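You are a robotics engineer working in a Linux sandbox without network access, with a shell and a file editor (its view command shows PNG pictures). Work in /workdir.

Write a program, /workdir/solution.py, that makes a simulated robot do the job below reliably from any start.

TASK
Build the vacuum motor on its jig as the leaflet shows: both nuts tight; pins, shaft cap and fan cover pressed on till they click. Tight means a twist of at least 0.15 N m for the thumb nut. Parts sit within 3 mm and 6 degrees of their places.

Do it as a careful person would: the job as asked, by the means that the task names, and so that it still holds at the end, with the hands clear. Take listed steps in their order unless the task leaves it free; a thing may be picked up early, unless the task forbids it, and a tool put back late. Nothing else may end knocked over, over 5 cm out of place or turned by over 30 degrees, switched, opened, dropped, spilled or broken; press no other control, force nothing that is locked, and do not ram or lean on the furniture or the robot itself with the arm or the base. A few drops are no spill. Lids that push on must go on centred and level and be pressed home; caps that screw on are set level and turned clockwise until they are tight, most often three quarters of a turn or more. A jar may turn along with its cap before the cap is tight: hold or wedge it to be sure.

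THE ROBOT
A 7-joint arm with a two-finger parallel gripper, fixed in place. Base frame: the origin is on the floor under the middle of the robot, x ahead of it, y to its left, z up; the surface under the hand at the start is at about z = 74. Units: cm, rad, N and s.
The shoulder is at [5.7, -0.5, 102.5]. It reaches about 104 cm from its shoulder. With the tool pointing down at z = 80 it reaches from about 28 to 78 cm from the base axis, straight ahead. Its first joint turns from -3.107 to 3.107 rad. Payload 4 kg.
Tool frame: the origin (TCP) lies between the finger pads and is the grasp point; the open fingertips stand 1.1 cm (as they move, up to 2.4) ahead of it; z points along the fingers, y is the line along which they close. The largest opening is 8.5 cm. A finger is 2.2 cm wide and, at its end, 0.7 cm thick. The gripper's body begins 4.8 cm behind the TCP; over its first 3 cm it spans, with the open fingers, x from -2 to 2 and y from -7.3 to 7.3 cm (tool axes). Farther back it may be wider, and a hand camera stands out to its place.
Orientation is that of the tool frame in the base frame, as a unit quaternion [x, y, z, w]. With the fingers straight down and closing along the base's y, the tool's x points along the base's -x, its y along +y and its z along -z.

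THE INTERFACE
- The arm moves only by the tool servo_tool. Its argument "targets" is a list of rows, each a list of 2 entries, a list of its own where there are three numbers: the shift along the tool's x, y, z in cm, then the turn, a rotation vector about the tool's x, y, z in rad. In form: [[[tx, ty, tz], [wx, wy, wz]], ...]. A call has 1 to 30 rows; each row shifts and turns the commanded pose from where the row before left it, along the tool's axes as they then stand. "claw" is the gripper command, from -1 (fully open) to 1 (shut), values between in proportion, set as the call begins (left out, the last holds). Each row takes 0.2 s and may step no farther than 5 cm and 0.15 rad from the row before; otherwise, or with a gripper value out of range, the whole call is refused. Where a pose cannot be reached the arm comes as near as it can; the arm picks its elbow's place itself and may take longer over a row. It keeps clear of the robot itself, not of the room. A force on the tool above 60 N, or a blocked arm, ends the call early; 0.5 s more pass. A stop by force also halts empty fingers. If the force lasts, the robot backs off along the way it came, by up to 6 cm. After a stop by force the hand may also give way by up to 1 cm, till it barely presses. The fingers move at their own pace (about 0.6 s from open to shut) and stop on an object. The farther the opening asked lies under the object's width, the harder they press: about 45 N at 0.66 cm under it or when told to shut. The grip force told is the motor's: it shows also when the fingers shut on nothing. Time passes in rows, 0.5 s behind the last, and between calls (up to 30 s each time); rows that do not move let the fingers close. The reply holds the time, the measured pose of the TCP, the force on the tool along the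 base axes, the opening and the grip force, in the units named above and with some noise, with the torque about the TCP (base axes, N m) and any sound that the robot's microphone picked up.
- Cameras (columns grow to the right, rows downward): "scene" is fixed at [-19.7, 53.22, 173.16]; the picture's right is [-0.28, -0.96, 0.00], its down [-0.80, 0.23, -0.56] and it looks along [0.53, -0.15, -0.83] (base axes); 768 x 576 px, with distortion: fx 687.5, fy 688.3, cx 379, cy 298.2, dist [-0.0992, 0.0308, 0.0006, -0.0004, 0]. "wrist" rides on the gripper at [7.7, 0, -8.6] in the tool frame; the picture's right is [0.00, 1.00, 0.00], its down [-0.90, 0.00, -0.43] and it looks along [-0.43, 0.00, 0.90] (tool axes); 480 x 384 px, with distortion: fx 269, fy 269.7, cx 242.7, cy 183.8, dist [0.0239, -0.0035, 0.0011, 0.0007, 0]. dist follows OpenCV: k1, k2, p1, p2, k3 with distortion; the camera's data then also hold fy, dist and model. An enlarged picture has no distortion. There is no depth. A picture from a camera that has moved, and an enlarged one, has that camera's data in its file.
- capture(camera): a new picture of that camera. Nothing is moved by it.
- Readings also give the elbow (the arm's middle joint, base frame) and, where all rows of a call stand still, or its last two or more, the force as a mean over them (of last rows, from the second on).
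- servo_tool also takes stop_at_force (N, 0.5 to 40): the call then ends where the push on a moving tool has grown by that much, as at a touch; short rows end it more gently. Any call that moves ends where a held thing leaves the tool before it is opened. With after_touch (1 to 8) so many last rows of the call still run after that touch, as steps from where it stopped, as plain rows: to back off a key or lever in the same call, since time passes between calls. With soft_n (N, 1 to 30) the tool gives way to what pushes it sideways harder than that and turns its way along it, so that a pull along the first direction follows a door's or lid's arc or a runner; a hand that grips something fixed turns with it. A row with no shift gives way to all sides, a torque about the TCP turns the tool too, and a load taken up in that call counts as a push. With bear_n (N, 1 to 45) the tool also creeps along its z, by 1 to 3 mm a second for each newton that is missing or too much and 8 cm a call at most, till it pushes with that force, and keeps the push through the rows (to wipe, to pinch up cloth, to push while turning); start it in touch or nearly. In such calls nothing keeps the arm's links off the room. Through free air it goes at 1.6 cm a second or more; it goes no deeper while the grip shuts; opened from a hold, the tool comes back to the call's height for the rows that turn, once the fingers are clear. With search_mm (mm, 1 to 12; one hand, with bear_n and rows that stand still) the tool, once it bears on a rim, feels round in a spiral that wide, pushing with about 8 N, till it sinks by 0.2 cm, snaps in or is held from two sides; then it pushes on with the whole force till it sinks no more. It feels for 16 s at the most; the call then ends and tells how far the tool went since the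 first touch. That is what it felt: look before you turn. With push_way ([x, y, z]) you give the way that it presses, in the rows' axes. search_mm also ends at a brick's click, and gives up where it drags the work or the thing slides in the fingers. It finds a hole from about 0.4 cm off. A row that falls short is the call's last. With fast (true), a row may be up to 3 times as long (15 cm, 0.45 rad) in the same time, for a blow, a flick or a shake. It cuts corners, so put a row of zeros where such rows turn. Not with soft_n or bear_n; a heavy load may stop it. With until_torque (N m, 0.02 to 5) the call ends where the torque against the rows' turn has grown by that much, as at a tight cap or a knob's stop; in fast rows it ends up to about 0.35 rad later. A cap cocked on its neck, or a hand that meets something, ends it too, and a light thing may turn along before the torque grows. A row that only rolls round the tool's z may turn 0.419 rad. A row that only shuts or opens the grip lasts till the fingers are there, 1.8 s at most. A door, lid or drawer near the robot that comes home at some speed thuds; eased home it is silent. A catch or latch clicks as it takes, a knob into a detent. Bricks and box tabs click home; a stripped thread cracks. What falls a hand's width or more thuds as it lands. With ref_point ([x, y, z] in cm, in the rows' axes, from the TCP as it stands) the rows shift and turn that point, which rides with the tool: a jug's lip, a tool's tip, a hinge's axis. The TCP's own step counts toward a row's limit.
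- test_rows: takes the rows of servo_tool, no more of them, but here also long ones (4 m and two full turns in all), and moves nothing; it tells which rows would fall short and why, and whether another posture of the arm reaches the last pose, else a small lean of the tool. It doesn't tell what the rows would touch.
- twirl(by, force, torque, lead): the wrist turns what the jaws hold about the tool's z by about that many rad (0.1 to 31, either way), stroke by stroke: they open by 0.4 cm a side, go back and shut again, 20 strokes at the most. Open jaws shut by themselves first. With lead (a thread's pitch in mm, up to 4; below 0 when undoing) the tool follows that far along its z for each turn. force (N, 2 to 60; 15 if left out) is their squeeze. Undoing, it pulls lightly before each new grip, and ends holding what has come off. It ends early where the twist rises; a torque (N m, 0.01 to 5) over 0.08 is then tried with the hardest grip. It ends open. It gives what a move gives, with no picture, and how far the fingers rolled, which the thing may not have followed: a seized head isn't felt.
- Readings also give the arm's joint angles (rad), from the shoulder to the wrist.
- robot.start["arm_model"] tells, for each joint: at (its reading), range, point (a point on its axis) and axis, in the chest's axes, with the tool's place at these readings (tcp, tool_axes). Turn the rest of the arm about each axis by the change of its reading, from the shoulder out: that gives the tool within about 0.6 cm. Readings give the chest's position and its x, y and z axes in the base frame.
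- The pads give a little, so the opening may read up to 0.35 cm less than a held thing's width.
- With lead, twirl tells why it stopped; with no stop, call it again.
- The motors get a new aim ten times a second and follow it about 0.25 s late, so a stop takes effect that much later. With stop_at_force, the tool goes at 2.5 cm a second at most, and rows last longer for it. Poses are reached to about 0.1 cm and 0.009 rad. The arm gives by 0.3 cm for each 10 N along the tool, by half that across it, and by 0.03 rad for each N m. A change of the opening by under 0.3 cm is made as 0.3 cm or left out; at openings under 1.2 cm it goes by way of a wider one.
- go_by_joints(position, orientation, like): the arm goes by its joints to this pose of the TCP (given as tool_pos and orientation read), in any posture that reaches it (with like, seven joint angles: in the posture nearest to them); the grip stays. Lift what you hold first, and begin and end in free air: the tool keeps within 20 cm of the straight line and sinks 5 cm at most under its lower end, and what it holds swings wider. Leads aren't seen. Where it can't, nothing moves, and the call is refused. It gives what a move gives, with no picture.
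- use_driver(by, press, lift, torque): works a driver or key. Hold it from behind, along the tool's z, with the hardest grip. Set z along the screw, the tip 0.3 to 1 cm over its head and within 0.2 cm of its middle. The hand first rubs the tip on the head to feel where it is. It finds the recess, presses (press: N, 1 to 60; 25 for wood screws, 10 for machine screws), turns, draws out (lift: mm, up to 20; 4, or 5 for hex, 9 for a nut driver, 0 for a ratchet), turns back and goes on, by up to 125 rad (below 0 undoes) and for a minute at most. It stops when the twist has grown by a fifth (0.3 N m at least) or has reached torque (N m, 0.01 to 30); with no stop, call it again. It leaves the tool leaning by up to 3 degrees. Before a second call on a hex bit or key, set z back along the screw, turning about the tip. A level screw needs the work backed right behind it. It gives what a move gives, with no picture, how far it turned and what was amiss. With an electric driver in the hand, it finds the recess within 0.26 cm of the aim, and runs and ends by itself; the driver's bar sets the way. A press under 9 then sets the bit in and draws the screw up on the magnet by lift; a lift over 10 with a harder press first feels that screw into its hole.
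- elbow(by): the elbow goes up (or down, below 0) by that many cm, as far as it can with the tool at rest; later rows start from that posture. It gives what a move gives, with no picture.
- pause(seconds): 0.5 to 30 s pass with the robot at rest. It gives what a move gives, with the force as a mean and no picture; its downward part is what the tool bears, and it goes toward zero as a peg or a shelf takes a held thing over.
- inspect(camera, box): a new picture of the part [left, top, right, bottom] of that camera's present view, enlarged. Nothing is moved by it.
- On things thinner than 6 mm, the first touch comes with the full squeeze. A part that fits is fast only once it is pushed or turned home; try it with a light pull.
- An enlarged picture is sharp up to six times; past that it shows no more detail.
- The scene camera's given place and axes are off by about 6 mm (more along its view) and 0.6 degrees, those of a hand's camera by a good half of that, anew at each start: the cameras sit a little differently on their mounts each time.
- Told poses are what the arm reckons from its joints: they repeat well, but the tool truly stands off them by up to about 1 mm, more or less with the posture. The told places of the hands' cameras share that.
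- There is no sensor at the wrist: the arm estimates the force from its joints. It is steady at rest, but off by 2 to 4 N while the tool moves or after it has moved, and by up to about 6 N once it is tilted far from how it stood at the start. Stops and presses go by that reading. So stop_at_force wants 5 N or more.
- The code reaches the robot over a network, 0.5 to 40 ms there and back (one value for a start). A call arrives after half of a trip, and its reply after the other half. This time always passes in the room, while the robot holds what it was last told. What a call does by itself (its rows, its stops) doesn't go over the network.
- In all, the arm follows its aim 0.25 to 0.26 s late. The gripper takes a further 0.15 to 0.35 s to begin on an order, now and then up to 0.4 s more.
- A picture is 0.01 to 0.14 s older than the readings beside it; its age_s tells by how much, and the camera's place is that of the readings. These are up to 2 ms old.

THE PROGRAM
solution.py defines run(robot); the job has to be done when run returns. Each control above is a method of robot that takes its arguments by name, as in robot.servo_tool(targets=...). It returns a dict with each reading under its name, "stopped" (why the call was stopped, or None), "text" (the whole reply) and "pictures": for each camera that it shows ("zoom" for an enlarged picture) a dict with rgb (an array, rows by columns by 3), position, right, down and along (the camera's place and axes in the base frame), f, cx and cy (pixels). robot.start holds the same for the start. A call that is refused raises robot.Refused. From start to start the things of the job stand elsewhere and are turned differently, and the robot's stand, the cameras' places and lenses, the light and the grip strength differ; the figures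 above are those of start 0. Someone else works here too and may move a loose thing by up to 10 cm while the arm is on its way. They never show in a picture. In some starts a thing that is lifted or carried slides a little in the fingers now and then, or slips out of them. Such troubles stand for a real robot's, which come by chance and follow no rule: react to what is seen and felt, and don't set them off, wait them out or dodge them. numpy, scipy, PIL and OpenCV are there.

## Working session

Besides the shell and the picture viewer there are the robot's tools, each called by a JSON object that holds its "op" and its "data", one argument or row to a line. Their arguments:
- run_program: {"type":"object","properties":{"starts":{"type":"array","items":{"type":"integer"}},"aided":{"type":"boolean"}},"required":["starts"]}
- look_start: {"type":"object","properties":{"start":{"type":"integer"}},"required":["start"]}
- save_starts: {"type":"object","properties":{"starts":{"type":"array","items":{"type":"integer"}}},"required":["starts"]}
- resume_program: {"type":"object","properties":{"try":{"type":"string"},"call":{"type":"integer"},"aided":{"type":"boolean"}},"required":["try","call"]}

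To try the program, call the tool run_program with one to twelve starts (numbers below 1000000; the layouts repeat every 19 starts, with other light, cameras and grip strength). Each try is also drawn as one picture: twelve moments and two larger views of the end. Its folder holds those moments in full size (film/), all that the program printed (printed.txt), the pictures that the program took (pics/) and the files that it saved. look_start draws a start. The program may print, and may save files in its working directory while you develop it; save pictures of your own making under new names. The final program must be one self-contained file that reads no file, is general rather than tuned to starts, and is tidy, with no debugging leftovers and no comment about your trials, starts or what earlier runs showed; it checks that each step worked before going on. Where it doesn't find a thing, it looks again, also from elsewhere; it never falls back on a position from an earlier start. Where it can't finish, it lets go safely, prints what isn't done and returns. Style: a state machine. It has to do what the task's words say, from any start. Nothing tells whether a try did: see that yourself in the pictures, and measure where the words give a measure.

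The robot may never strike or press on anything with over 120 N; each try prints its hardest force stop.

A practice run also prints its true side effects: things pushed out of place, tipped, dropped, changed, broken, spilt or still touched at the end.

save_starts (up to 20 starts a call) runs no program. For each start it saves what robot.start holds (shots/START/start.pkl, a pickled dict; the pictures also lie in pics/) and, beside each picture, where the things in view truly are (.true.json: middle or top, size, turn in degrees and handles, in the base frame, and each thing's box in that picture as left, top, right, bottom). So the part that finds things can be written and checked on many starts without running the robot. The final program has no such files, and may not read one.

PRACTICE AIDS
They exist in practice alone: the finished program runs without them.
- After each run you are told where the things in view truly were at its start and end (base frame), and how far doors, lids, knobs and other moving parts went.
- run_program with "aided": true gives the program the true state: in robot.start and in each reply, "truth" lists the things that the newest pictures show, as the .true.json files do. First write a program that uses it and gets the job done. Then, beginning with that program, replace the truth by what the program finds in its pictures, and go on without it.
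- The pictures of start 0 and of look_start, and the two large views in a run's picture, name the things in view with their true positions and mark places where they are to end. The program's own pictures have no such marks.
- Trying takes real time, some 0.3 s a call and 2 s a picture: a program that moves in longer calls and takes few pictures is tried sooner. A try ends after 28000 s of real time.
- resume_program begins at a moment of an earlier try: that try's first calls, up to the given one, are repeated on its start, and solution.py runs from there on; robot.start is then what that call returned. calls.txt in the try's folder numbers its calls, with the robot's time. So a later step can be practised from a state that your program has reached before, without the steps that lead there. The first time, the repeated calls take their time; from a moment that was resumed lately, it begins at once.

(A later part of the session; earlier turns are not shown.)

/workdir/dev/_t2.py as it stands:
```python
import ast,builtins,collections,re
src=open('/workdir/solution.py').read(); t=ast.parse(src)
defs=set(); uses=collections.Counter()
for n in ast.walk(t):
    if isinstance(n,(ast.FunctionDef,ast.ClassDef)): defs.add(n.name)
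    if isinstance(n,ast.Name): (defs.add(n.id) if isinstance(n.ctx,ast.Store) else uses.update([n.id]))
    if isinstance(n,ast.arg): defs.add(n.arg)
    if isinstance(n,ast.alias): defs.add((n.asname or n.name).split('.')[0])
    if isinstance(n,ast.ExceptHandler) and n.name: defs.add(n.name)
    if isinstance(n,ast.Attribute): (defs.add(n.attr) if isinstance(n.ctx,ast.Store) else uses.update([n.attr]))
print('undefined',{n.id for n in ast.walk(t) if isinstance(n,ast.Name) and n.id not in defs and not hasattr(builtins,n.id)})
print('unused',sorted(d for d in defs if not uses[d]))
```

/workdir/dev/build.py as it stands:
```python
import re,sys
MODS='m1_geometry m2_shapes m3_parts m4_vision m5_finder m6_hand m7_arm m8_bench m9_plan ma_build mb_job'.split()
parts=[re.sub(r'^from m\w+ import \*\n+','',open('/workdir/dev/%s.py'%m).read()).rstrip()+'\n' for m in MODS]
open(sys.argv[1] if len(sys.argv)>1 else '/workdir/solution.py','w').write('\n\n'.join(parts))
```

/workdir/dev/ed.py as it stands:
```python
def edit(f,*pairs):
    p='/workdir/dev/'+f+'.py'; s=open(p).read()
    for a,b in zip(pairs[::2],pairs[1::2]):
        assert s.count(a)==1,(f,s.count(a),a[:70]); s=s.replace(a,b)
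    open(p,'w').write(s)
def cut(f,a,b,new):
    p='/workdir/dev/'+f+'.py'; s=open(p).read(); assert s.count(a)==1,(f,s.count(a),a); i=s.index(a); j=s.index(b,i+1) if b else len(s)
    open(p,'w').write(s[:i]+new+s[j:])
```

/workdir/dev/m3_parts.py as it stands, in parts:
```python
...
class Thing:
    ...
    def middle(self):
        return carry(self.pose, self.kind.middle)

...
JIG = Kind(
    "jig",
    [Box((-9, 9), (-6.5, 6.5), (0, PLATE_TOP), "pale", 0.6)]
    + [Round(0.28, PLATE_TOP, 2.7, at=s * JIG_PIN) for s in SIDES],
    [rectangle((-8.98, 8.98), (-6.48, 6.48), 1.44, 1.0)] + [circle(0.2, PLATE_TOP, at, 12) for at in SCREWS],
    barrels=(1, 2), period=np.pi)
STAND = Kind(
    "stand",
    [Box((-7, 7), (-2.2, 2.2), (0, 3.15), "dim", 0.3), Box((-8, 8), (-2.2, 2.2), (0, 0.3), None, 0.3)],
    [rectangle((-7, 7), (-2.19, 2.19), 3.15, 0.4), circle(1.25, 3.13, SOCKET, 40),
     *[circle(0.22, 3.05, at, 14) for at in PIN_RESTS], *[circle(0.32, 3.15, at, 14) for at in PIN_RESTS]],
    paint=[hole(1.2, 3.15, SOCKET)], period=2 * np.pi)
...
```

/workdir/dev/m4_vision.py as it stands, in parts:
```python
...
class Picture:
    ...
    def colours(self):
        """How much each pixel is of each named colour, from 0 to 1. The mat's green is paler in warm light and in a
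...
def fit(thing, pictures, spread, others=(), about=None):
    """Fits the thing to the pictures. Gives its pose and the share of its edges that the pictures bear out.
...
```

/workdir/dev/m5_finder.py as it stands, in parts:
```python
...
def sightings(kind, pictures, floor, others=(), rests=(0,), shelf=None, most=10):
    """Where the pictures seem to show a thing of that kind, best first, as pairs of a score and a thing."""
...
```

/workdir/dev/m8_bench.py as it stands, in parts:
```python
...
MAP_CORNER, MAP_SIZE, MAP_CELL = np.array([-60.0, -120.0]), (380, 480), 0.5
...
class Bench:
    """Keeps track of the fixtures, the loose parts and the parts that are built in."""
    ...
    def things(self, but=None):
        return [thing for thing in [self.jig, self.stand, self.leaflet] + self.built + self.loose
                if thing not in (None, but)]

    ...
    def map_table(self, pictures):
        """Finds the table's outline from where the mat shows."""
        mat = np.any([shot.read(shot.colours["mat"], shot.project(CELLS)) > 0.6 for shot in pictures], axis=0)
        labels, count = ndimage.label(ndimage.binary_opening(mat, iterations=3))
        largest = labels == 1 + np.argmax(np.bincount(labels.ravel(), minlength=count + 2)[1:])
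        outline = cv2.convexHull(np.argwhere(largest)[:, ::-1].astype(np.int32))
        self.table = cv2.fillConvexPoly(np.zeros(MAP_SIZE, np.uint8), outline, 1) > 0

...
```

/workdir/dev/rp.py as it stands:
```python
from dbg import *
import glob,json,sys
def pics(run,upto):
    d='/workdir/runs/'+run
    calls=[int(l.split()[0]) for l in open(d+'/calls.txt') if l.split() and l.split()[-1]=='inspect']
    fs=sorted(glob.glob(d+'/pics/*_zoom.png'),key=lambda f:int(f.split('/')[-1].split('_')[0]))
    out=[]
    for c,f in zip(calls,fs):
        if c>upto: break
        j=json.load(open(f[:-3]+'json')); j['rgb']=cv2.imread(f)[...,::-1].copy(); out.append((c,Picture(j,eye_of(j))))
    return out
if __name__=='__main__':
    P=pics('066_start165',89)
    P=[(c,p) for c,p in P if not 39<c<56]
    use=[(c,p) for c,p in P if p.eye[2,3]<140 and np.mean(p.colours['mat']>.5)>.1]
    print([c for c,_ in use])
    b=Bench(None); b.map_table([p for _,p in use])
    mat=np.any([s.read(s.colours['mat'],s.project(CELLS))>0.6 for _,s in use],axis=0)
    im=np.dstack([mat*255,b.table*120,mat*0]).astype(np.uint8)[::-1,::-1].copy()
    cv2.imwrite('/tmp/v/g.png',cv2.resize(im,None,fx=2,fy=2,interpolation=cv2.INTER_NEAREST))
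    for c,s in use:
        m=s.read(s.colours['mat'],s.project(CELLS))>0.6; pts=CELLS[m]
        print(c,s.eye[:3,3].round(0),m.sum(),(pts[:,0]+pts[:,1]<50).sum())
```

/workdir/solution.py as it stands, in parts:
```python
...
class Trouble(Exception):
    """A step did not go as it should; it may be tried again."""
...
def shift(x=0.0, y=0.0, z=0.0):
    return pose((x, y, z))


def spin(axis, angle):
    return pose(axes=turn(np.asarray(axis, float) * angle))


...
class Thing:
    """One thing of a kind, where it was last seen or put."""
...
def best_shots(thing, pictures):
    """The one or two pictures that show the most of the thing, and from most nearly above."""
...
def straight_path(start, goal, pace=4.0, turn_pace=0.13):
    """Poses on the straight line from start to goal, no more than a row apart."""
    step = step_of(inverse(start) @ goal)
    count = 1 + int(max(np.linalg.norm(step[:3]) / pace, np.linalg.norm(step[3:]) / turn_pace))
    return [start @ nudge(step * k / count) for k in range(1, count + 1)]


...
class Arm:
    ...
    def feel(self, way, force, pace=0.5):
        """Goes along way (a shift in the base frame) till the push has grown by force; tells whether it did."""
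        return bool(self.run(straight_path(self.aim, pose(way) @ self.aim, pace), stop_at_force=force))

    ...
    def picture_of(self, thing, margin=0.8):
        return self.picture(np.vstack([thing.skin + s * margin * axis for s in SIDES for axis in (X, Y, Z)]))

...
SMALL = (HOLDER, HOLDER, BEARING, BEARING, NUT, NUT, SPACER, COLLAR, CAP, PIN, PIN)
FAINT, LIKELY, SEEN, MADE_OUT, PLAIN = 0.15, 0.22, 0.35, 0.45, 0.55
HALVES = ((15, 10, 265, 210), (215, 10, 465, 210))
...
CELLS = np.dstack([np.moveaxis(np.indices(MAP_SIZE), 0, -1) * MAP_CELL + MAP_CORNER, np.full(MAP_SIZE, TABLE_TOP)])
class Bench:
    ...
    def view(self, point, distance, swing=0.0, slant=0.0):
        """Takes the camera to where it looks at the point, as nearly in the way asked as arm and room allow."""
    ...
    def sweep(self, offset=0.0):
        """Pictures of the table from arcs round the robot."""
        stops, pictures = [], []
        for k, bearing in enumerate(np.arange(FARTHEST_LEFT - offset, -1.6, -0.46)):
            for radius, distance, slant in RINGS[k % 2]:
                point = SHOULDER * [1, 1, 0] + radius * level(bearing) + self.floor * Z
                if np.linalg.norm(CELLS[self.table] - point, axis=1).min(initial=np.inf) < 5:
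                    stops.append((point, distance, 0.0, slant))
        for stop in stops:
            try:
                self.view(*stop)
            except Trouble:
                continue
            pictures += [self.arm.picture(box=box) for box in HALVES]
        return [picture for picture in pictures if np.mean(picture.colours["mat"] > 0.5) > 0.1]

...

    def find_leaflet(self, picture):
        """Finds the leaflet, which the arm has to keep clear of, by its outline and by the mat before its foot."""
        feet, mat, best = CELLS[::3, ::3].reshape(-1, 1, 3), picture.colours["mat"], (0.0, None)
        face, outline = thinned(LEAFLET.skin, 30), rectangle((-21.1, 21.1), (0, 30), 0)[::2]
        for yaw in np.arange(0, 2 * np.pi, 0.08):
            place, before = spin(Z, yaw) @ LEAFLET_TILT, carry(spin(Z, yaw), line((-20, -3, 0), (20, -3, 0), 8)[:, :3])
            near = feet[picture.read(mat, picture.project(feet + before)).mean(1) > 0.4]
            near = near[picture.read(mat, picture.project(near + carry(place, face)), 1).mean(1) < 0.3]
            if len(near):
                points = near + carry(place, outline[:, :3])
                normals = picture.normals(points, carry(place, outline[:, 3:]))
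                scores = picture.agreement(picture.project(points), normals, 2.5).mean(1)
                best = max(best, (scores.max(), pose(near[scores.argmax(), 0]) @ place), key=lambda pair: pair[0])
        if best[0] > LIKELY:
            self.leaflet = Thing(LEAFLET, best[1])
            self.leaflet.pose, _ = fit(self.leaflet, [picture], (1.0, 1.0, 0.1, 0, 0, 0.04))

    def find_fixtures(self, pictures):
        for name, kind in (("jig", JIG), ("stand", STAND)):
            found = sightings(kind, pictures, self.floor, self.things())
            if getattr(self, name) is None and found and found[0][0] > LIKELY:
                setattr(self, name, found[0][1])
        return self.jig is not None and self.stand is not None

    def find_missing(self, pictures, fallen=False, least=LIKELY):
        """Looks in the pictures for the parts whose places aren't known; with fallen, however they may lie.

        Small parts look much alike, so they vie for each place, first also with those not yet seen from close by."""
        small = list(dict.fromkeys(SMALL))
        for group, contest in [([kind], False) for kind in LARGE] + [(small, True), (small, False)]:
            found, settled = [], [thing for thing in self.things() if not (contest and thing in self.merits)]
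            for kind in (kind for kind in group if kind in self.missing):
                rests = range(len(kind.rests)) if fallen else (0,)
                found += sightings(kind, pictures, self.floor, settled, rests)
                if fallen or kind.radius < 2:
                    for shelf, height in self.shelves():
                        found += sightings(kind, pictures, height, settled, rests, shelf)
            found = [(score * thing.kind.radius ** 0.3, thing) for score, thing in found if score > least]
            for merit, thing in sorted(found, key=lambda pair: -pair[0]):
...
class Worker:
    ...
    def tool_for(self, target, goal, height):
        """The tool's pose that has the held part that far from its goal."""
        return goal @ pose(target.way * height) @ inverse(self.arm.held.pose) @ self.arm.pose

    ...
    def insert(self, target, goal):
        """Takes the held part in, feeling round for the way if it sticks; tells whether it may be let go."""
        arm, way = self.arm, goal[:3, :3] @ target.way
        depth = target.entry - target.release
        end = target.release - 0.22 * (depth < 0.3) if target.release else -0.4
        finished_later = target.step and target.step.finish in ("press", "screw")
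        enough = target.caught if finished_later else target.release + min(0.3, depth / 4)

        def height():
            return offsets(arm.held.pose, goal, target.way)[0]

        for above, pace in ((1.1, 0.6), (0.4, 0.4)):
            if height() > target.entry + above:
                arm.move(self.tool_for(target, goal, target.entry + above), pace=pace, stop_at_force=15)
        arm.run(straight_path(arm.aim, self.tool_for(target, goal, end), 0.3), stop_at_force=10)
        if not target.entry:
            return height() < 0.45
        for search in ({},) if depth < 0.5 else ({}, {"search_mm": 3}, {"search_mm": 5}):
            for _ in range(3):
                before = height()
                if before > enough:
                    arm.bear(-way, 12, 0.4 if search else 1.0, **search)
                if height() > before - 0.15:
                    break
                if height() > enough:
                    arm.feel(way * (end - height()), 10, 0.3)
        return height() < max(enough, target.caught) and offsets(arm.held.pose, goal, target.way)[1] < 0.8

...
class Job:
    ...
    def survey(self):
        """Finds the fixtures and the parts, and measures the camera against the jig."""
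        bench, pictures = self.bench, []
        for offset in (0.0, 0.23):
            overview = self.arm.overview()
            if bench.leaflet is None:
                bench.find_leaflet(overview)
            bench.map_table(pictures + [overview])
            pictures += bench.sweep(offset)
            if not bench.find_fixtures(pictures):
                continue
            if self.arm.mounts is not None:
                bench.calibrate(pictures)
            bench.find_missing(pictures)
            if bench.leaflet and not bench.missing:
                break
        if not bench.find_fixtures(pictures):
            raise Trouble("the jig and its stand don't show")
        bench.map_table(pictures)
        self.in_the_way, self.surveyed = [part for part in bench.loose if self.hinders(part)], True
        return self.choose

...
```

View /tmp/v/f.png

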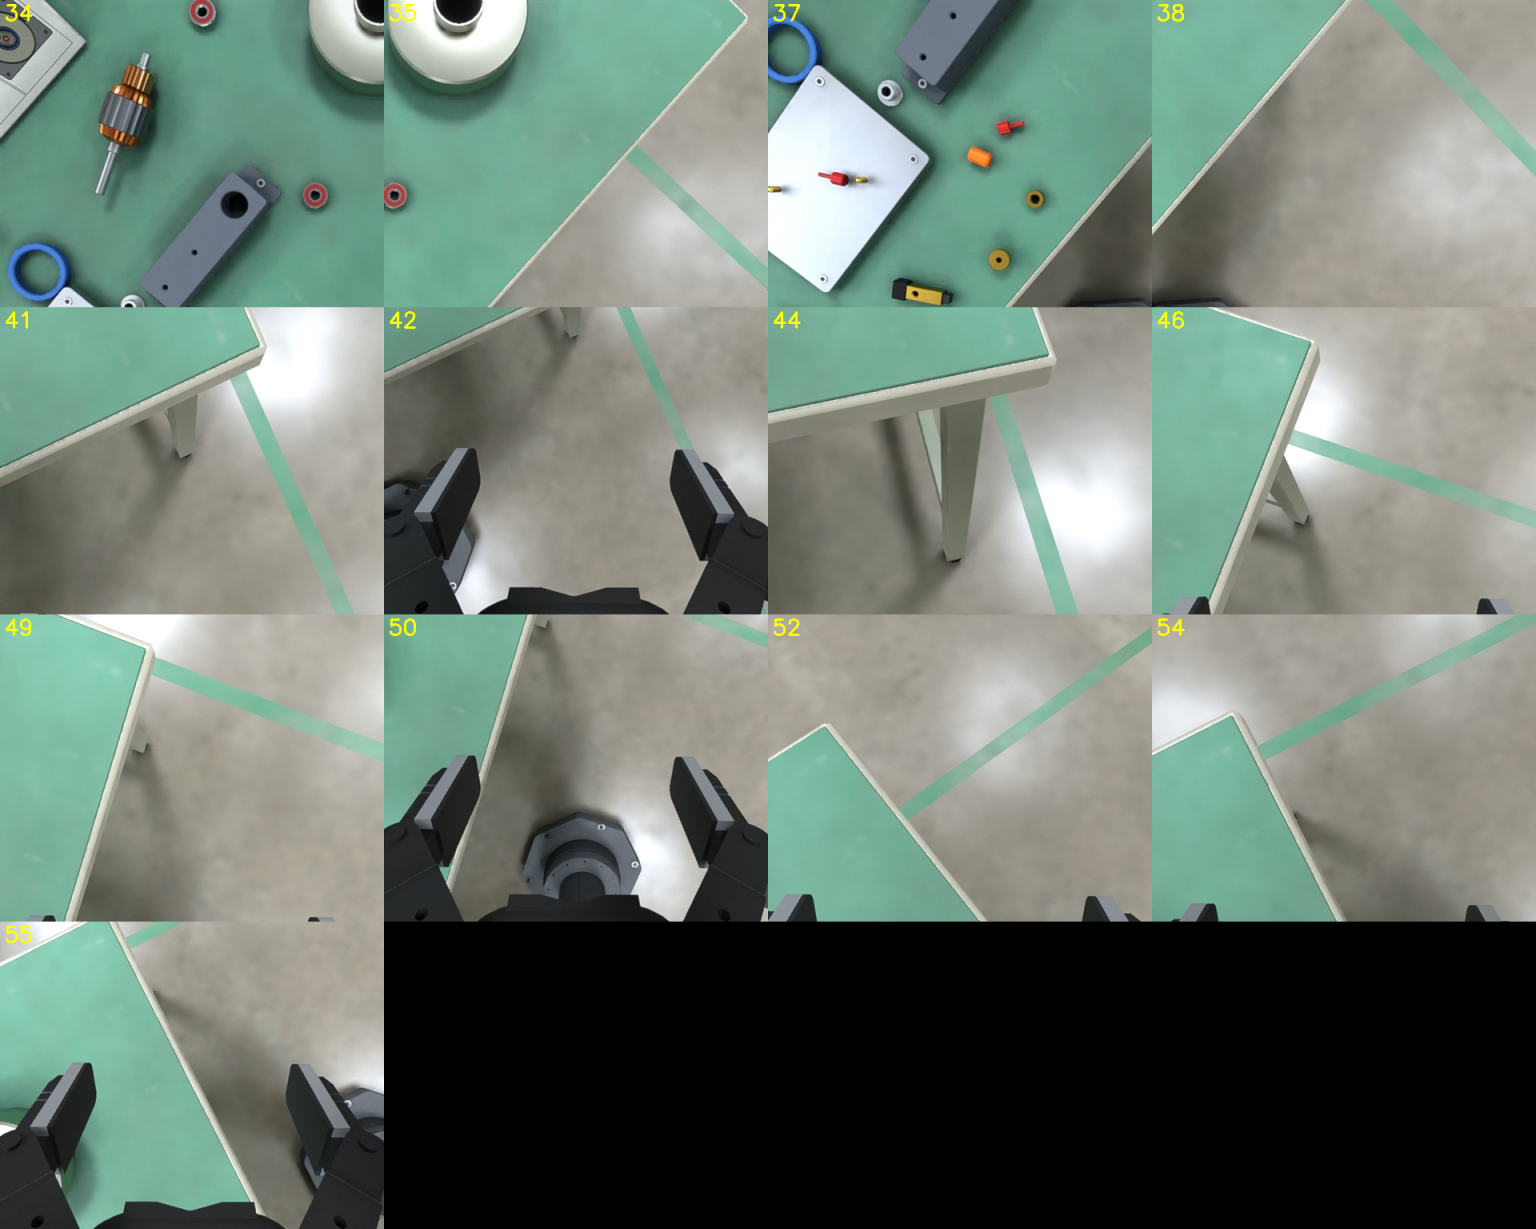

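```bash
cd /workdir/dev; cat > _t.py <<'EOF'
from rp import *
import sys
for run in sys.argv[1:]:
    try: P=pics(run,75)
    except Exception as e: print(run,e); continue
    if len(P)<20: print(run,'no pics'); continue
    k=next(i for i,(c,p) in enumerate(P) if i>3 and p.eye[2,3]<110)
    use=[p for c,p in P[1:k] if np.mean(p.colours['mat']>.5)>.1]
    b=Bench(None); b.map_table(use+[P[0][1]]); out=run
    for kind in (JIG,STAND):
        F=[(s,t,b.table[tuple(((t.middle[:2]-MAP_CORNER)/MAP_CELL).round().astype(int).clip(0,379))]) for s,t in sightings(kind,use,74.,b.things(),most=6)]
        out+=' | %s '%kind.name+' '.join('%.2f%s'%(s,'' if on else '(off)') for s,t,on in F[:3])
        if kind is JIG:
            b.jig=next(t for s,t,on in F if on); top=F[0][1]
            close=[p for c,p in P[k:k+9] if p.f>0][:9]; close=[close[i] for i in (0,2,3,4,6,7)]
            out+=' close '+' '.join('%.2f'%fit(top,[p],(.5,.5,.3,.02,.02,.06))[1] for p in close)
    print(out,flush=True)
EOF
R=$(ls ../runs | grep -E '^06[056]_'); (timeout 280 ./py _t.py $(echo "$R" | awk 'NR%2==1' | tac) > /tmp/a.txt 2>&1 &  timeout 280 ./py _t.py $(echo "$R" | awk 'NR%2==0'| tac) > /tmp/b.txt 2>&1; wait); sort /tmp/a.txt /tmp/b.txt
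cat ../runs/0[3-6]*/log.txt 2>/dev/null | awk '/^PLAN/{p=$0; sub(/ cost.*/,"",p); sub(/.*-> /,"",p)} /^INSERTED/{n[p]++; if(!(p in m)||$3<m[p])m[p]=$3; if($3<-0.25)c[p]++} END{for(k in n)print k,"n",n[k],"min",m[k],"below",c[k]+0}' | sort
```

```text
060_start149 | jig 0.82 0.36 0.33 close 0.91 0.89 0.92 0.83 0.84 0.92 | stand 0.89 0.27 0.17
060_start150 | jig 0.67 0.25 0.22 close 0.91 0.89 0.88 0.80 0.84 0.91 | stand 0.57 0.21 0.09
060_start151 | jig 0.82 0.32 0.28 close 0.93 0.92 0.91 0.86 0.84 0.93 | stand 0.86 0.28 0.23
060_start152 | jig 0.60 0.30 0.24 close 0.93 0.91 0.93 0.88 0.93 0.93 | stand 0.45 0.17 0.09
060_start153 | jig 0.95 0.26 0.24 close 0.93 0.91 0.93 0.88 0.91 0.93 | stand 0.48 0.12 0.11
060_start154 | jig 0.44 0.40 0.25 close 0.93 0.91 0.93 0.88 0.91 0.92 | stand 0.57 0.25 0.14
065_start155 | jig 0.48 0.27(off) 0.19 close 0.93 0.89 0.93 0.85 0.89 0.93 | stand 0.56 0.20 0.19
065_start156 | jig 0.74 0.23 0.17 close 0.91 0.92 0.91 0.83 0.82 0.91 | stand 0.70 0.19 0.15
065_start157 | jig 0.67 0.23 0.18 close 0.91 0.86 0.92 0.84 0.91 0.93 | stand 0.85 0.20 0.19
065_start158 | jig 0.55 0.19 0.17 close 0.91 0.89 0.90 0.82 0.89 0.92 | stand 0.63 0.20 0.09
065_start159 | jig 0.62 0.23 0.17 close 0.93 0.92 0.93 0.88 0.91 0.93 | stand 0.70 0.22 0.18
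065_start160 | jig 0.81 0.24 0.19 close 0.93 0.90 0.91 0.84 0.85 0.92 | stand 0.89 0.19 0.17
066_start161 | jig 0.79 0.20 0.17 close 0.93 0.90 0.89 0.85 0.85 0.93 | stand 0.91 0.25 0.18
066_start162 | jig 0.99 0.30 0.26(off) close 0.94 0.91 0.94 0.91 0.91 0.94 | stand 0.52 0.21 0.19
066_start163 | jig 0.65 0.29 0.27 close 0.93 0.92 0.92 0.90 0.92 0.94 | stand 0.51 0.16 0.15
066_start164 | jig 0.52 0.29 0.22 close 0.93 0.91 0.93 0.88 0.90 0.93 | stand 0.82 0.21 0.17
066_start165 | jig 0.26 0.15 0.13 close 0.00 0.00 0.00 0.00 0.00 0.00 | stand 0.41 0.27 0.11
066_start166 | jig 0.58 0.27 0.22 close 0.90 0.90 0.90 0.82 0.88 0.90 | stand 0.46 0.19 0.16
collar n 28 min 0.58 below 0
end frame n 50 min -0.14 below 0
fan bracket n 34 min -0.12 below 0
fan cover n 29 min 0.15 below 0
first brush holder n 43 min -0.45 below 1
first lock pin n 42 min 0.13 below 0
first thumb nut n 36 min -0.00 below 0
impeller n 29 min -0.13 below 0
inlet seal n 30 min 0.46 below 0
lower bearing n 45 min 0.45 below 0
mat n 194 min -0.44 below 3
rotor n 45 min -0.11 below 0
second brush holder n 43 min -0.30 below 1
second lock pin n 39 min 0.38 below 0
second thumb nut n 31 min 0.30 below 0
shaft cap n 28 min 0.08 below 0
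socket n 122 min -0.22 below 0
spacer n 29 min -0.14 below 0
stator n 44 min -0.15 below 0
upper bearing n 34 min 0.54 below 0
```

```bash
cd /workdir/dev; cat > _e.py <<'EOF'
from ed import *
edit('m8_bench',
'''FAINT, LIKELY, SEEN, MADE_OUT, PLAIN = 0.15, 0.22, 0.35, 0.45, 0.55''',
'''FAINT, LIKELY, SEEN, MADE_OUT, PLAIN, CERTAIN = 0.15, 0.22, 0.35, 0.45, 0.55, 0.75''',
'''    def find_fixtures(self, pictures):
        for name, kind in (("jig", JIG), ("stand", STAND)):
            found = sightings(kind, pictures, self.floor, self.things())
            if getattr(self, name) is None and found and found[0][0] > LIKELY:
                setattr(self, name, found[0][1])
        return self.jig is not None and self.stand is not None
''','''    def find_fixtures(self, pictures):
        """Looks for the jig and the stand; tells whether both are known by now."""
        self.jig = self.jig or self.find_fixture(JIG, pictures)
        self.stand = self.stand or self.find_fixture(STAND, pictures)
        return bool(self.jig and self.stand)

    def find_fixture(self, kind, pictures):
        """Of the sightings on the table, the one that a look of its own bears out best; None if none holds up."""
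        best, least = None, MADE_OUT
        for score, thing in sightings(kind, pictures, self.floor, self.things()):
            if score < FAINT or least > CERTAIN or not self.near_table(thing.middle, 3):
                continue
            try:
                self.view(thing.middle, 40)
            except Trouble:
                continue
            _, borne = fit(thing, [self.arm.picture_of(thing, 1.5)], (0.5, 0.5, 0.3, 0.02, 0.02, 0.06), self.things())
            if borne > least:
                best, least = thing, borne
        return best
''',
'''                if np.linalg.norm(CELLS[self.table] - point, axis=1).min(initial=np.inf) < 5:
''','''                if self.near_table(point, 5):
''',
'''    def find_leaflet(self, picture):''','''    def near_table(self, point, reach):
        return np.linalg.norm((CELLS[self.table] - point)[:, :2], axis=1).min(initial=np.inf) < reach

    def find_leaflet(self, picture):''')
edit('mb_job','''        if not bench.find_fixtures(pictures):
            raise Trouble''','''        if not (bench.jig and bench.stand):
            raise Trouble''')
edit('ma_build','''        arm.run(straight_path(arm.aim, self.tool_for(target, goal, end), 0.3), stop_at_force=10)
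''','''        touched = arm.run(straight_path(arm.aim, self.tool_for(target, goal, end), 0.3), stop_at_force=10)
        must_rest = way[2] > 0.9 and not (target.release or target.gap)
        if must_rest and not touched and height() < -0.3 and not arm.feel(-way, 10, 0.3):
            raise Trouble(f"nothing bears the {arm.held.kind.name} there")
''')
EOF
./py _e.py; cat > _t.py <<'EOF'
from rp import *
import sys
SP=(.5,.5,.3,.02,.02,.06)
for run in sys.argv[1:]:
    P=pics(run,75)
    k=next(i for i,(c,p) in enumerate(P) if i>3 and p.eye[2,3]<110)
    use=[p for c,p in P[1:k] if np.mean(p.colours['mat']>.5)>.1]
    b=Bench(None); b.map_table([P[0][1]]); out=run
    if '165' in run:
        t=Thing(JIG,shift(79.43,-36.2,74)@spin(Z,np.radians(134.4))); out+=' FALSE '+' '.join('%.2f'%fit(t,[p],SP)[1] for c,p in P[k:k+9])+' near %s'%b.near_table(t.middle,3)
    for kind in (JIG,STAND):
        out+=' | '+kind.name
        for s,t in sightings(kind,use,74.,b.things(),most=5)[:3]:
            if s>FAINT: out+=' %.2f>%.2f%s'%(s,fit(t,best_shots(t,use)[:1],SP)[1],'' if b.near_table(t.middle,3) else '(off)')
    print(out,flush=True)
EOF
R=$(ls ../runs | grep -E '^06[056]_'); (timeout 150 ./py _t.py $(echo "$R" | awk 'NR%2==1' | tac) > /tmp/a.txt 2>&1 &  timeout 150 ./py _t.py $(echo "$R" | awk 'NR%2==0'| tac) > /tmp/b.txt 2>&1; wait); sort /tmp/a.txt /tmp/b.txt; cd ..; python dev/build.py; awk 'length>120' solution.py; python dev/_t2.py; diff dev/final_065.py solution.py | head -80
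```

```text
060_start150 | jig 0.67>0.91 0.25>0.34 0.19>0.27 | stand 0.57>0.90
060_start151 | jig 0.82>0.83 0.32>0.34 0.28>0.30(off) | stand 0.86>0.90 0.28>0.27 0.23>0.29
060_start152 | jig 0.60>0.94 0.30>0.36 0.24>0.42 | stand 0.45>0.83 0.17>0.27
060_start153 | jig 0.95>0.91 0.26>0.27 0.19>0.27 | stand 0.48>0.87
060_start154 | jig 0.44>0.90 0.40>0.41 0.21>0.28 | stand 0.57>0.88 0.25>0.27
065_start155 | jig 0.48>0.92 0.27>0.33(off) 0.19>0.32 | stand 0.56>0.89 0.20>0.24 0.19>0.21
065_start156 | jig 0.74>0.79 0.23>0.25 0.16>0.31 | stand 0.70>0.87 0.19>0.26 0.15>0.30
065_start157 | jig 0.67>0.91 0.23>0.13 0.18>0.34 | stand 0.85>0.87 0.20>0.28 0.19>0.32
065_start158 | jig 0.55>0.85 0.19>0.25 0.17>0.28 | stand 0.63>0.85
065_start159 | jig 0.62>0.90 0.23>0.45 0.17>0.13 | stand 0.70>0.83 0.22>0.20(off) 0.18>0.29
065_start160 | jig 0.81>0.80 0.24>0.25 0.19>0.33 | stand 0.89>0.89 0.19>0.31 0.17>0.25
066_start161 | jig 0.79>0.81 0.20>0.30 0.16>0.32 | stand 0.91>0.91 0.25>0.28 0.18>0.28
066_start162 | jig 0.99>0.94 0.26>0.27(off) 0.25>0.33 | stand 0.52>0.85 0.21>0.26 0.19>0.31
066_start163 | jig 0.65>0.94 0.27>0.35 0.16>0.40 | stand 0.51>0.87 0.16>0.29 0.15>0.25
066_start164 | jig 0.52>0.91 0.22>0.33 0.20>0.20 | stand 0.82>0.88 0.17>0.28
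066_start165 FALSE 0.14 0.02 0.16 0.16 0.17 0.15 0.10 0.13 0.24 near False | jig 0.26>0.92 0.15>0.28 | stand 0.41>0.88 0.27>0.26
066_start166 | jig 0.58>0.83 0.22>0.31 0.17>0.23 | stand 0.46>0.84 0.19>0.28 0.16>0.05
undefined set()
unused ['_', '__init__']
1194c1194
< FAINT, LIKELY, SEEN, MADE_OUT, PLAIN = 0.15, 0.22, 0.35, 0.45, 0.55
---
> FAINT, LIKELY, SEEN, MADE_OUT, PLAIN, CERTAIN = 0.15, 0.22, 0.35, 0.45, 0.55, 0.75
1309c1309
<                 if np.linalg.norm(CELLS[self.table] - point, axis=1).min(initial=np.inf) < 5:
---
>                 if self.near_table(point, 5):
1326a1327,1329
>     def near_table(self, point, reach):
>         return np.linalg.norm((CELLS[self.table] - point)[:, :2], axis=1).min(initial=np.inf) < reach
> 
1345,1349c1348,1366
<         for name, kind in (("jig", JIG), ("stand", STAND)):
<             found = sightings(kind, pictures, self.floor, self.things())
<             if getattr(self, name) is None and found and found[0][0] > LIKELY:
<                 setattr(self, name, found[0][1])
<         return self.jig is not None and self.stand is not None
---
>         """Looks for the jig and the stand; tells whether both are known by now."""
>         self.jig = self.jig or self.find_fixture(JIG, pictures)
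>         self.stand = self.stand or self.find_fixture(STAND, pictures)
>         return bool(self.jig and self.stand)
> 
>     def find_fixture(self, kind, pictures):
>         """Of the sightings on the table, the one that a look of its own bears out best; None if none holds up."""
>         best, least = None, MADE_OUT
>         for score, thing in sightings(kind, pictures, self.floor, self.things()):
>             if score < FAINT or least > CERTAIN or not self.near_table(thing.middle, 3):
>                 continue
>             try:
>                 self.view(thing.middle, 40)
>             except Trouble:
>                 continue
>             _, borne = fit(thing, [self.arm.picture_of(thing, 1.5)], (0.5, 0.5, 0.3, 0.02, 0.02, 0.06), self.things())
>             if borne > least:
>                 best, least = thing, borne
>         return best
1903c1920,1923
<         arm.run(straight_path(arm.aim, self.tool_for(target, goal, end), 0.3), stop_at_force=10)
---
>         touched = arm.run(straight_path(arm.aim, self.tool_for(target, goal, end), 0.3), stop_at_force=10)
>         must_rest = way[2] > 0.9 and not (target.release or target.gap)
>         if must_rest and not touched and height() < -0.3 and not arm.feel(-way, 10, 0.3):
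>             raise Trouble(f"nothing bears the {arm.held.kind.name} there")
2248c2268
<         if not bench.find_fixtures(pictures):
---
>         if not (bench.jig and bench.stand):
```

```bash
cd /workdir; sed -i 's/best, least = None, MADE_OUT/best, least = None, PLAIN/' dev/m8_bench.py; python dev/build.py; awk 'length>120' solution.py; python dev/_t2.py; python -c "import solution; print('imports')"; grep -n "best, least = None" solution.py; cp solution.py dev/final_067.py
```

```text
undefined set()
unused ['_', '__init__']
imports
1355:        best, least = None, PLAIN
```

{"op": "run_program", "data": {
  "starts": [165,167,168,169,170,171]
}}

```text
start 165: the program ran to its end; ended at 1818 s after 826 calls; force stops 0; side effects: none; picture: runs/067_start165/film.png
truly, at the start (base frame, cm): end frame middle [37.8, 27.8, 79.8], turned -114.0 degrees; wound stator middle [30.0, 39.8, 76.3], turned 170.0 degrees; wound rotor middle [82.6, 14.8, 76.0], turned -116.0 degrees; fan bracket middle [44.0, 61.2, 75.5], turned 100.0 degrees; shaft spacer middle [54.1, 4.0, 74.5], turned -18.0 degrees; fan impeller middle [48.5, 42.5, 75.0], turned -49.0 degrees; flanged collar middle [65.1, 17.0, 74.5], turned -157.0 degrees; inlet seal middle [69.3, 25.6, 74.5], turned -148.0 degrees; motor bearing middle [74.9, -2.6, 74.4], turned 33.0 degrees; brush holder middle [45.3, 16.7, 74.7], turned 74.0 degrees; motor bearing middle [92.8, 6.7, 74.4], turned -59.0 degrees; brush holder middle [64.8, 34.9, 74.7], turned 167.0 degrees; shaft cap middle [58.5, 8.9, 74.7], turned 63.0 degrees; fan cover middle [90.5, -9.6, 76.7], turned 81.0 degrees; lock pin middle [61.2, 5.6, 74.6], turned -79.0 degrees; lock pin middle [57.5, 22.9, 76.0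], turned 72.0 degrees
truly, at the end (base frame, cm): end frame middle [56.9, 24.4, 81.2], turned 136.0 degrees; wound stator middle [57.0, 24.4, 82.1], turned 136.0 degrees; fan bracket middle [56.9, 24.4, 85.1], turned 135.0 degrees; fan impeller middle [56.9, 24.4, 88.8], turned -63.0 degrees; flanged collar middle [56.9, 24.4, 88.4], turned -59.0 degrees; inlet seal middle [56.9, 24.5, 90.3], turned -148.0 degrees; brush holder middle [59.9, 21.5, 78.5], turned -44.0 degrees; shaft cap middle [56.9, 24.4, 89.9], turned -60.0 degrees; fan cover middle [56.9, 24.4, 88.2], turned 112.0 degrees; lock pin middle [60.3, 21.1, 79.4], turned -150.0 degrees
end frame: done
lower bearing: done
stator: done
rotor: done
first brush holder: done
second brush holder: done
first lock pin: done
second lock pin: done
fan bracket: done
upper bearing: done
first thumb nut: done
second thumb nut: done
spacer: done
impeller: done
collar: done
shaft cap: done
fan cover: done
inlet seal: done
The motor is built.

start 167: the program ran to its end; ended at 2074 s after 925 calls; force stops 0; side effects: none; picture: runs/067_start167/film.png
truly, at the start (base frame, cm): end frame middle [36.9, 32.5, 79.8], turned 118.0 degrees; wound stator middle [21.9, 41.3, 76.3], turned -176.0 degrees; wound rotor middle [60.7, 33.3, 76.0], turned 23.0 degrees; fan bracket middle [36.7, 65.3, 75.5], turned -62.0 degrees; shaft spacer middle [68.6, 1.9, 74.5], turned -118.0 degrees; fan impeller middle [43.0, 46.8, 75.0], turned 121.0 degrees; flanged collar middle [45.3, 24.5, 74.5], turned -57.0 degrees; inlet seal middle [54.1, 13.8, 74.5], turned 139.0 degrees; motor bearing middle [78.5, -9.5, 74.4], turned -5.0 degrees; brush holder middle [48.4, 10.6, 74.7], turned 145.0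 degrees; motor bearing middle [68.3, 26.3, 74.4], turned -53.0 degrees; brush holder middle [61.5, 41.0, 74.7], turned 150.0 degrees; shaft cap middle [65.6, 22.1, 74.7], turned -35.0 degrees; fan cover middle [85.5, 4.1, 76.7], turned -121.0 degrees; lock pin middle [90.8, 16.6, 74.6], turned -49.0 degrees; lock pin middle [48.4, 16.5, 74.6], turned -13.0 degrees
truly, at the end (base frame, cm): end frame middle [53.4, 28.0, 81.2], turned -45.0 degrees; wound stator middle [53.4, 28.0, 82.1], turned 135.0 degrees; fan bracket middle [53.4, 27.9, 85.1], turned -45.0 degrees; fan impeller middle [53.5, 28.0, 88.7], turned 105.0 degrees; flanged collar middle [53.4, 28.0, 88.3], turned -60.0 degrees; inlet seal middle [53.5, 28.0, 90.3], turned -174.0 degrees; brush holder middle [56.3, 25.0, 78.5], turned -46.0 degrees; motor bearing middle [53.4, 28.0, 76.8], turned -40.0 degrees; shaft cap middle [53.5, 28.0, 89.9], turned -60.0 degrees; fan cover middle [53.4, 27.9, 88.2], turned -94.0 degrees; lock pin middle [56.7, 24.6, 79.4], turned 36.0 degrees
end frame: done
lower bearing: done
stator: done
rotor: done
first brush holder: done
second brush holder: done
first lock pin: the lock pin doesn't show under the fingers
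first lock pin: the lock pin left the fingers
first lock pin: done
second lock pin: done
fan bracket: done
upper bearing: done
first thumb nut: done
second thumb nut: done
spacer: done
impeller: done
collar: done
shaft cap: done
fan cover: the fan cover left the fingers
fan cover: done
inlet seal: done
The motor is built.

start 168: the program ran to its end; ended at 1783 s after 804 calls; force stops 0; side effects: none; picture: runs/067_start168/film.png
truly, at the start (base frame, cm): end frame middle [35.2, 27.8, 79.8], turned 118.0 degrees; wound stator middle [26.5, 46.1, 76.3], turned -27.0 degrees; wound rotor middle [88.5, -9.5, 76.0], turned 92.0 degrees; fan bracket middle [42.6, 49.8, 75.5], turned -131.0 degrees; shaft spacer middle [73.3, 17.0, 74.5], turned 99.0 degrees; fan impeller middle [51.4, 36.8, 75.0], turned 45.0 degrees; flanged collar middle [78.4, -13.0, 74.5], turned -48.0 degrees; inlet seal middle [88.4, -0.7, 74.5], turned 67.0 degrees; motor bearing middle [75.4, -9.7, 74.4], turned -104.0 degrees; brush holder middle [52.6, 10.1, 74.7], turned -23.0 degrees; motor bearing middle [77.8, 25.2, 74.4], turned -97.0 degrees; brush holder middle [44.2, 19.9, 74.7], turned 93.0 degrees; shaft cap middle [63.3, -2.3, 74.7], turned 45.0 degrees; fan cover middle [100.1, 13.0, 76.7], turned 179.0 degrees; lock pin middle [76.5, -3.2, 74.6], turned 79.0 degrees; lock pin middle [71.1, 26.4, 74.6], turned 178.0 degrees
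truly, at the end (base frame, cm): end frame middle [60.5, 20.9, 81.2], turned -45.0 degrees; wound stator middle [60.5, 20.9, 82.1], turned -45.0 degrees; wound rotor middle [60.5, 20.9, 82.9], turned -71.0 degrees; fan bracket middle [60.5, 20.8, 85.1], turned 135.0 degrees; fan impeller middle [60.5, 20.9, 88.7], turned 15.0 degrees; flanged collar middle [60.5, 20.9, 88.3], turned -16.0 degrees; inlet seal middle [60.5, 20.9, 90.3], turned 82.0 degrees; brush holder middle [63.4, 17.9, 78.5], turned -45.0 degrees; motor bearing middle [60.5, 20.9, 76.8], turned -110.0 degrees; shaft cap middle [60.5, 20.9, 89.9], turned 104.0 degrees; fan cover middle [60.5, 20.8, 88.2], turned -91.0 degrees; lock pin middle [63.8, 17.5, 79.4], turned 62.0 degrees
end frame: done
lower bearing: done
stator: done
rotor: done
first brush holder: done
second brush holder: done
first lock pin: done
second lock pin: done
fan bracket: done
upper bearing: done
first thumb nut: done
second thumb nut: done
spacer: done
impeller: done
collar: done
shaft cap: done
fan cover: done
inlet seal: done
The motor is built.

start 169: the program ran to its end; ended at 1857 s after 823 calls; force stops 0; side effects: none; picture: runs/067_start169/film.png
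truly, at the start (base frame, cm): end frame middle [21.6, 41.0, 79.8], turned -34.0 degrees; wound stator middle [8.5, 53.2, 76.3], turned 43.0 degrees; wound rotor middle [60.9, 33.2, 76.0], turned -79.0 degrees; fan bracket middle [30.3, 69.3, 75.5], turned 108.0 degrees; shaft spacer middle [27.3, 33.4, 74.5], turned 45.0 degrees; fan impeller middle [39.7, 52.4, 75.0], turned 146.0 degrees; flanged collar middle [43.4, 13.5, 74.5], turned -30.0 degrees; inlet seal middle [71.0, -7.2, 74.5], turned 30.0 degrees; motor bearing middle [63.3, 2.7, 74.4], turned 82.0 degrees; brush holder middle [39.5, 23.8, 74.7], turned -166.0 degrees; motor bearing middle [49.7, 48.0, 74.4], turned 139.0 degrees; brush holder middle [49.7, 23.5, 74.7], turned -160.0 degrees; shaft cap middle [55.3, 6.6, 74.7], turned -12.0 degrees; fan cover middle [82.1, 21.5, 76.7], turned 36.0 degrees; lock pin middle [66.8, 30.2, 74.6], turned -25.0 degrees; lock pin middle [32.3, 35.7, 74.6], turned -111.0 degrees
truly, at the end (base frame, cm): end frame middle [46.3, 35.0, 81.2], turned 134.0 degrees; wound stator middle [46.3, 35.0, 82.1], turned -45.0 degrees; wound rotor middle [46.3, 35.1, 82.9], turned 74.0 degrees; fan bracket middle [46.3, 35.0, 85.1], turned 135.0 degrees; fan impeller middle [46.4, 35.1, 88.7], turned 130.0 degrees; flanged collar middle [46.3, 35.0, 88.3], turned -2.0 degrees; inlet seal middle [46.3, 35.0, 90.3], turned 75.0 degrees; brush holder middle [43.4, 38.0, 78.5], turned 134.0 degrees; motor bearing middle [46.3, 35.0, 76.8], turned 137.0 degrees; brush holder middle [49.2, 32.0, 78.5], turned -45.0 degrees; shaft cap middle [46.3, 35.1, 89.9], turned -64.0 degrees; fan cover middle [46.3, 35.0, 88.2], turned 66.0 degrees; lock pin middle [49.6, 31.6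, 79.4], turned -135.0 degrees
end frame: done
lower bearing: done
stator: done
rotor: done
first brush holder: done
second brush holder: done
first lock pin: done
second lock pin: done
fan bracket: done
upper bearing: done
first thumb nut: done
second thumb nut: done
spacer: done
impeller: done
collar: done
shaft cap: done
fan cover: done
inlet seal: done
The motor is built.

start 170: the program ran to its end; ended at 1896 s after 860 calls; force stops 0; side effects: none; picture: runs/067_start170/film.png
truly, at the start (base frame, cm): end frame middle [38.3, 32.1, 79.8], turned -145.0 degrees; wound stator middle [22.4, 53.4, 76.3], turned 147.0 degrees; wound rotor middle [48.6, 5.0, 76.0], turned 156.0 degrees; fan bracket middle [41.6, 61.0, 75.5], turned -43.0 degrees; shaft spacer middle [59.0, 34.3, 74.5], turned -43.0 degrees; fan impeller middle [48.8, 42.1, 75.0], turned -55.0 degrees; flanged collar middle [61.4, 9.9, 74.5], turned -14.0 degrees; inlet seal middle [83.5, 13.0, 74.5], turned 134.0 degrees; motor bearing middle [41.4, 20.7, 74.4], turned -101.0 degrees; brush holder middle [64.2, 31.8, 74.7], turned -116.0 degrees; motor bearing middle [43.9, 13.3, 74.4], turned -91.0 degrees; brush holder middle [62.2, -1.4, 74.7], turned -128.0 degrees; shaft cap middle [73.9, 24.1, 74.7], turned -125.0 degrees; fan cover middle [97.6, 8.3, 76.7], turned -116.0 degrees; lock pin middle [66.8, 26.7, 74.6], turned 177.0 degrees; lock pin middle [55.2, 4.9, 74.6], turned -50.0 degrees
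truly, at the end (base frame, cm): end frame middle [56.9, 24.4, 81.2], turned 135.0 degrees; wound stator middle [56.9, 24.4, 82.1], turned 135.0 degrees; fan bracket middle [56.9, 24.4, 85.1], turned -45.0 degrees; fan impeller middle [57.0, 24.4, 88.8], turned -69.0 degrees; flanged collar middle [57.0, 24.4, 88.4], turned -1.0 degrees; inlet seal middle [56.9, 24.4, 90.3], turned 146.0 degrees; motor bearing middle [56.9, 24.4, 76.8], turned -104.0 degrees; brush holder middle [54.0, 27.4, 78.5], turned 135.0 degrees; shaft cap middle [56.9, 24.4, 89.9], turned -87.0 degrees; fan cover middle [56.9, 24.4, 88.2], turned -179.0 degrees; lock pin middle [53.6, 27.8, 79.4], turned 180.0 degrees
end frame: done
lower bearing: done
stator: done
rotor: done
first brush holder: done
second brush holder: done
first lock pin: done
second lock pin: done
fan bracket: done
upper bearing: done
first thumb nut: done
second thumb nut: done
spacer: done
impeller: done
collar: done
shaft cap: done
fan cover: done
inlet seal: done
The motor is built.

start 171: the program ran to its end; ended at 1818 s after 823 calls; force stops 0; side effects: none; picture: runs/067_start171/film.png
truly, at the start (base frame, cm): end frame middle [25.2, 42.9, 79.8], turned -14.0 degrees; wound stator middle [13.8, 56.0, 76.3], turned -139.0 degrees; wound rotor middle [55.9, 0.4, 76.0], turned -8.0 degrees; fan bracket middle [23.1, 70.0, 75.5], turned -80.0 degrees; shaft spacer middle [35.6, 48.5, 74.5], turned -54.0 degrees; fan impeller middle [40.8, 56.9, 75.0], turned -44.0 degrees; flanged collar middle [48.6, 22.7, 74.5], turned -15.0 degrees; inlet seal middle [54.6, 43.1, 74.5], turned 122.0 degrees; motor bearing middle [35.4, 21.6, 74.4], turned 52.0 degrees; brush holder middle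 [29.1, 31.4, 74.7], turned 56.0 degrees; motor bearing middle [67.5, -3.2, 74.4], turned 170.0 degrees; brush holder middle [48.9, 46.7, 74.7], turned -140.0 degrees; shaft cap middle [62.3, 38.0, 74.7], turned 169.0 degrees; fan cover middle [80.7, 10.7, 76.7], turned -14.0 degrees; lock pin middle [67.4, 5.3, 74.6], turned -107.0 degrees; lock pin middle [54.7, 48.3, 74.6], turned 79.0 degrees
truly, at the end (base frame, cm): end frame middle [46.3, 35.0, 81.2], turned -45.0 degrees; wound stator middle [46.3, 35.0, 82.1], turned 134.0 degrees; fan bracket middle [46.3, 35.0, 85.1], turned -45.0 degrees; fan impeller middle [46.3, 35.0, 88.8], turned -60.0 degrees; flanged collar middle [46.3, 35.0, 88.4], turned 74.0 degrees; inlet seal middle [46.3, 35.0, 90.3], turned 93.0 degrees; motor bearing middle [46.3, 35.0, 76.8], turned -129.0 degrees; brush holder middle [43.4, 38.0, 78.5], turned 135.0 degrees; shaft cap middle [46.3, 35.0, 89.9], turned 130.0 degrees; fan cover middle [46.3, 35.0, 88.2], turned 14.0 degrees; lock pin middle [43.0, 38.3, 79.4], turned 15.0 degrees
end frame: done
lower bearing: done
stator: done
rotor: done
first brush holder: done
second brush holder: done
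first lock pin: done
second lock pin: done
fan bracket: done
upper bearing: done
first thumb nut: done
second thumb nut: done
spacer: done
impeller: done
collar: done
shaft cap: done
fan cover: done
inlet seal: done
The motor is built.
```

```bash
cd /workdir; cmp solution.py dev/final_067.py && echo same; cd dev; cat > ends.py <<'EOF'
import cv2,sys,numpy as np
ims=[cv2.imread('/workdir/runs/%s_start%s/film.png'%(sys.argv[1],s))[600:] for s in sys.argv[2:]]
ims=[np.hstack([im[:,50:590],im[:,710:1210]]) for im in ims]; ims+=[ims[0]*0]*(len(ims)%2)
cv2.imwrite('/tmp/v/f.png',np.vstack([np.hstack(ims[k:k+2]) for k in range(0,len(ims),2)]))
EOF
./py ends.py 067 165 167 168 169 170 171
```

```text
same
```

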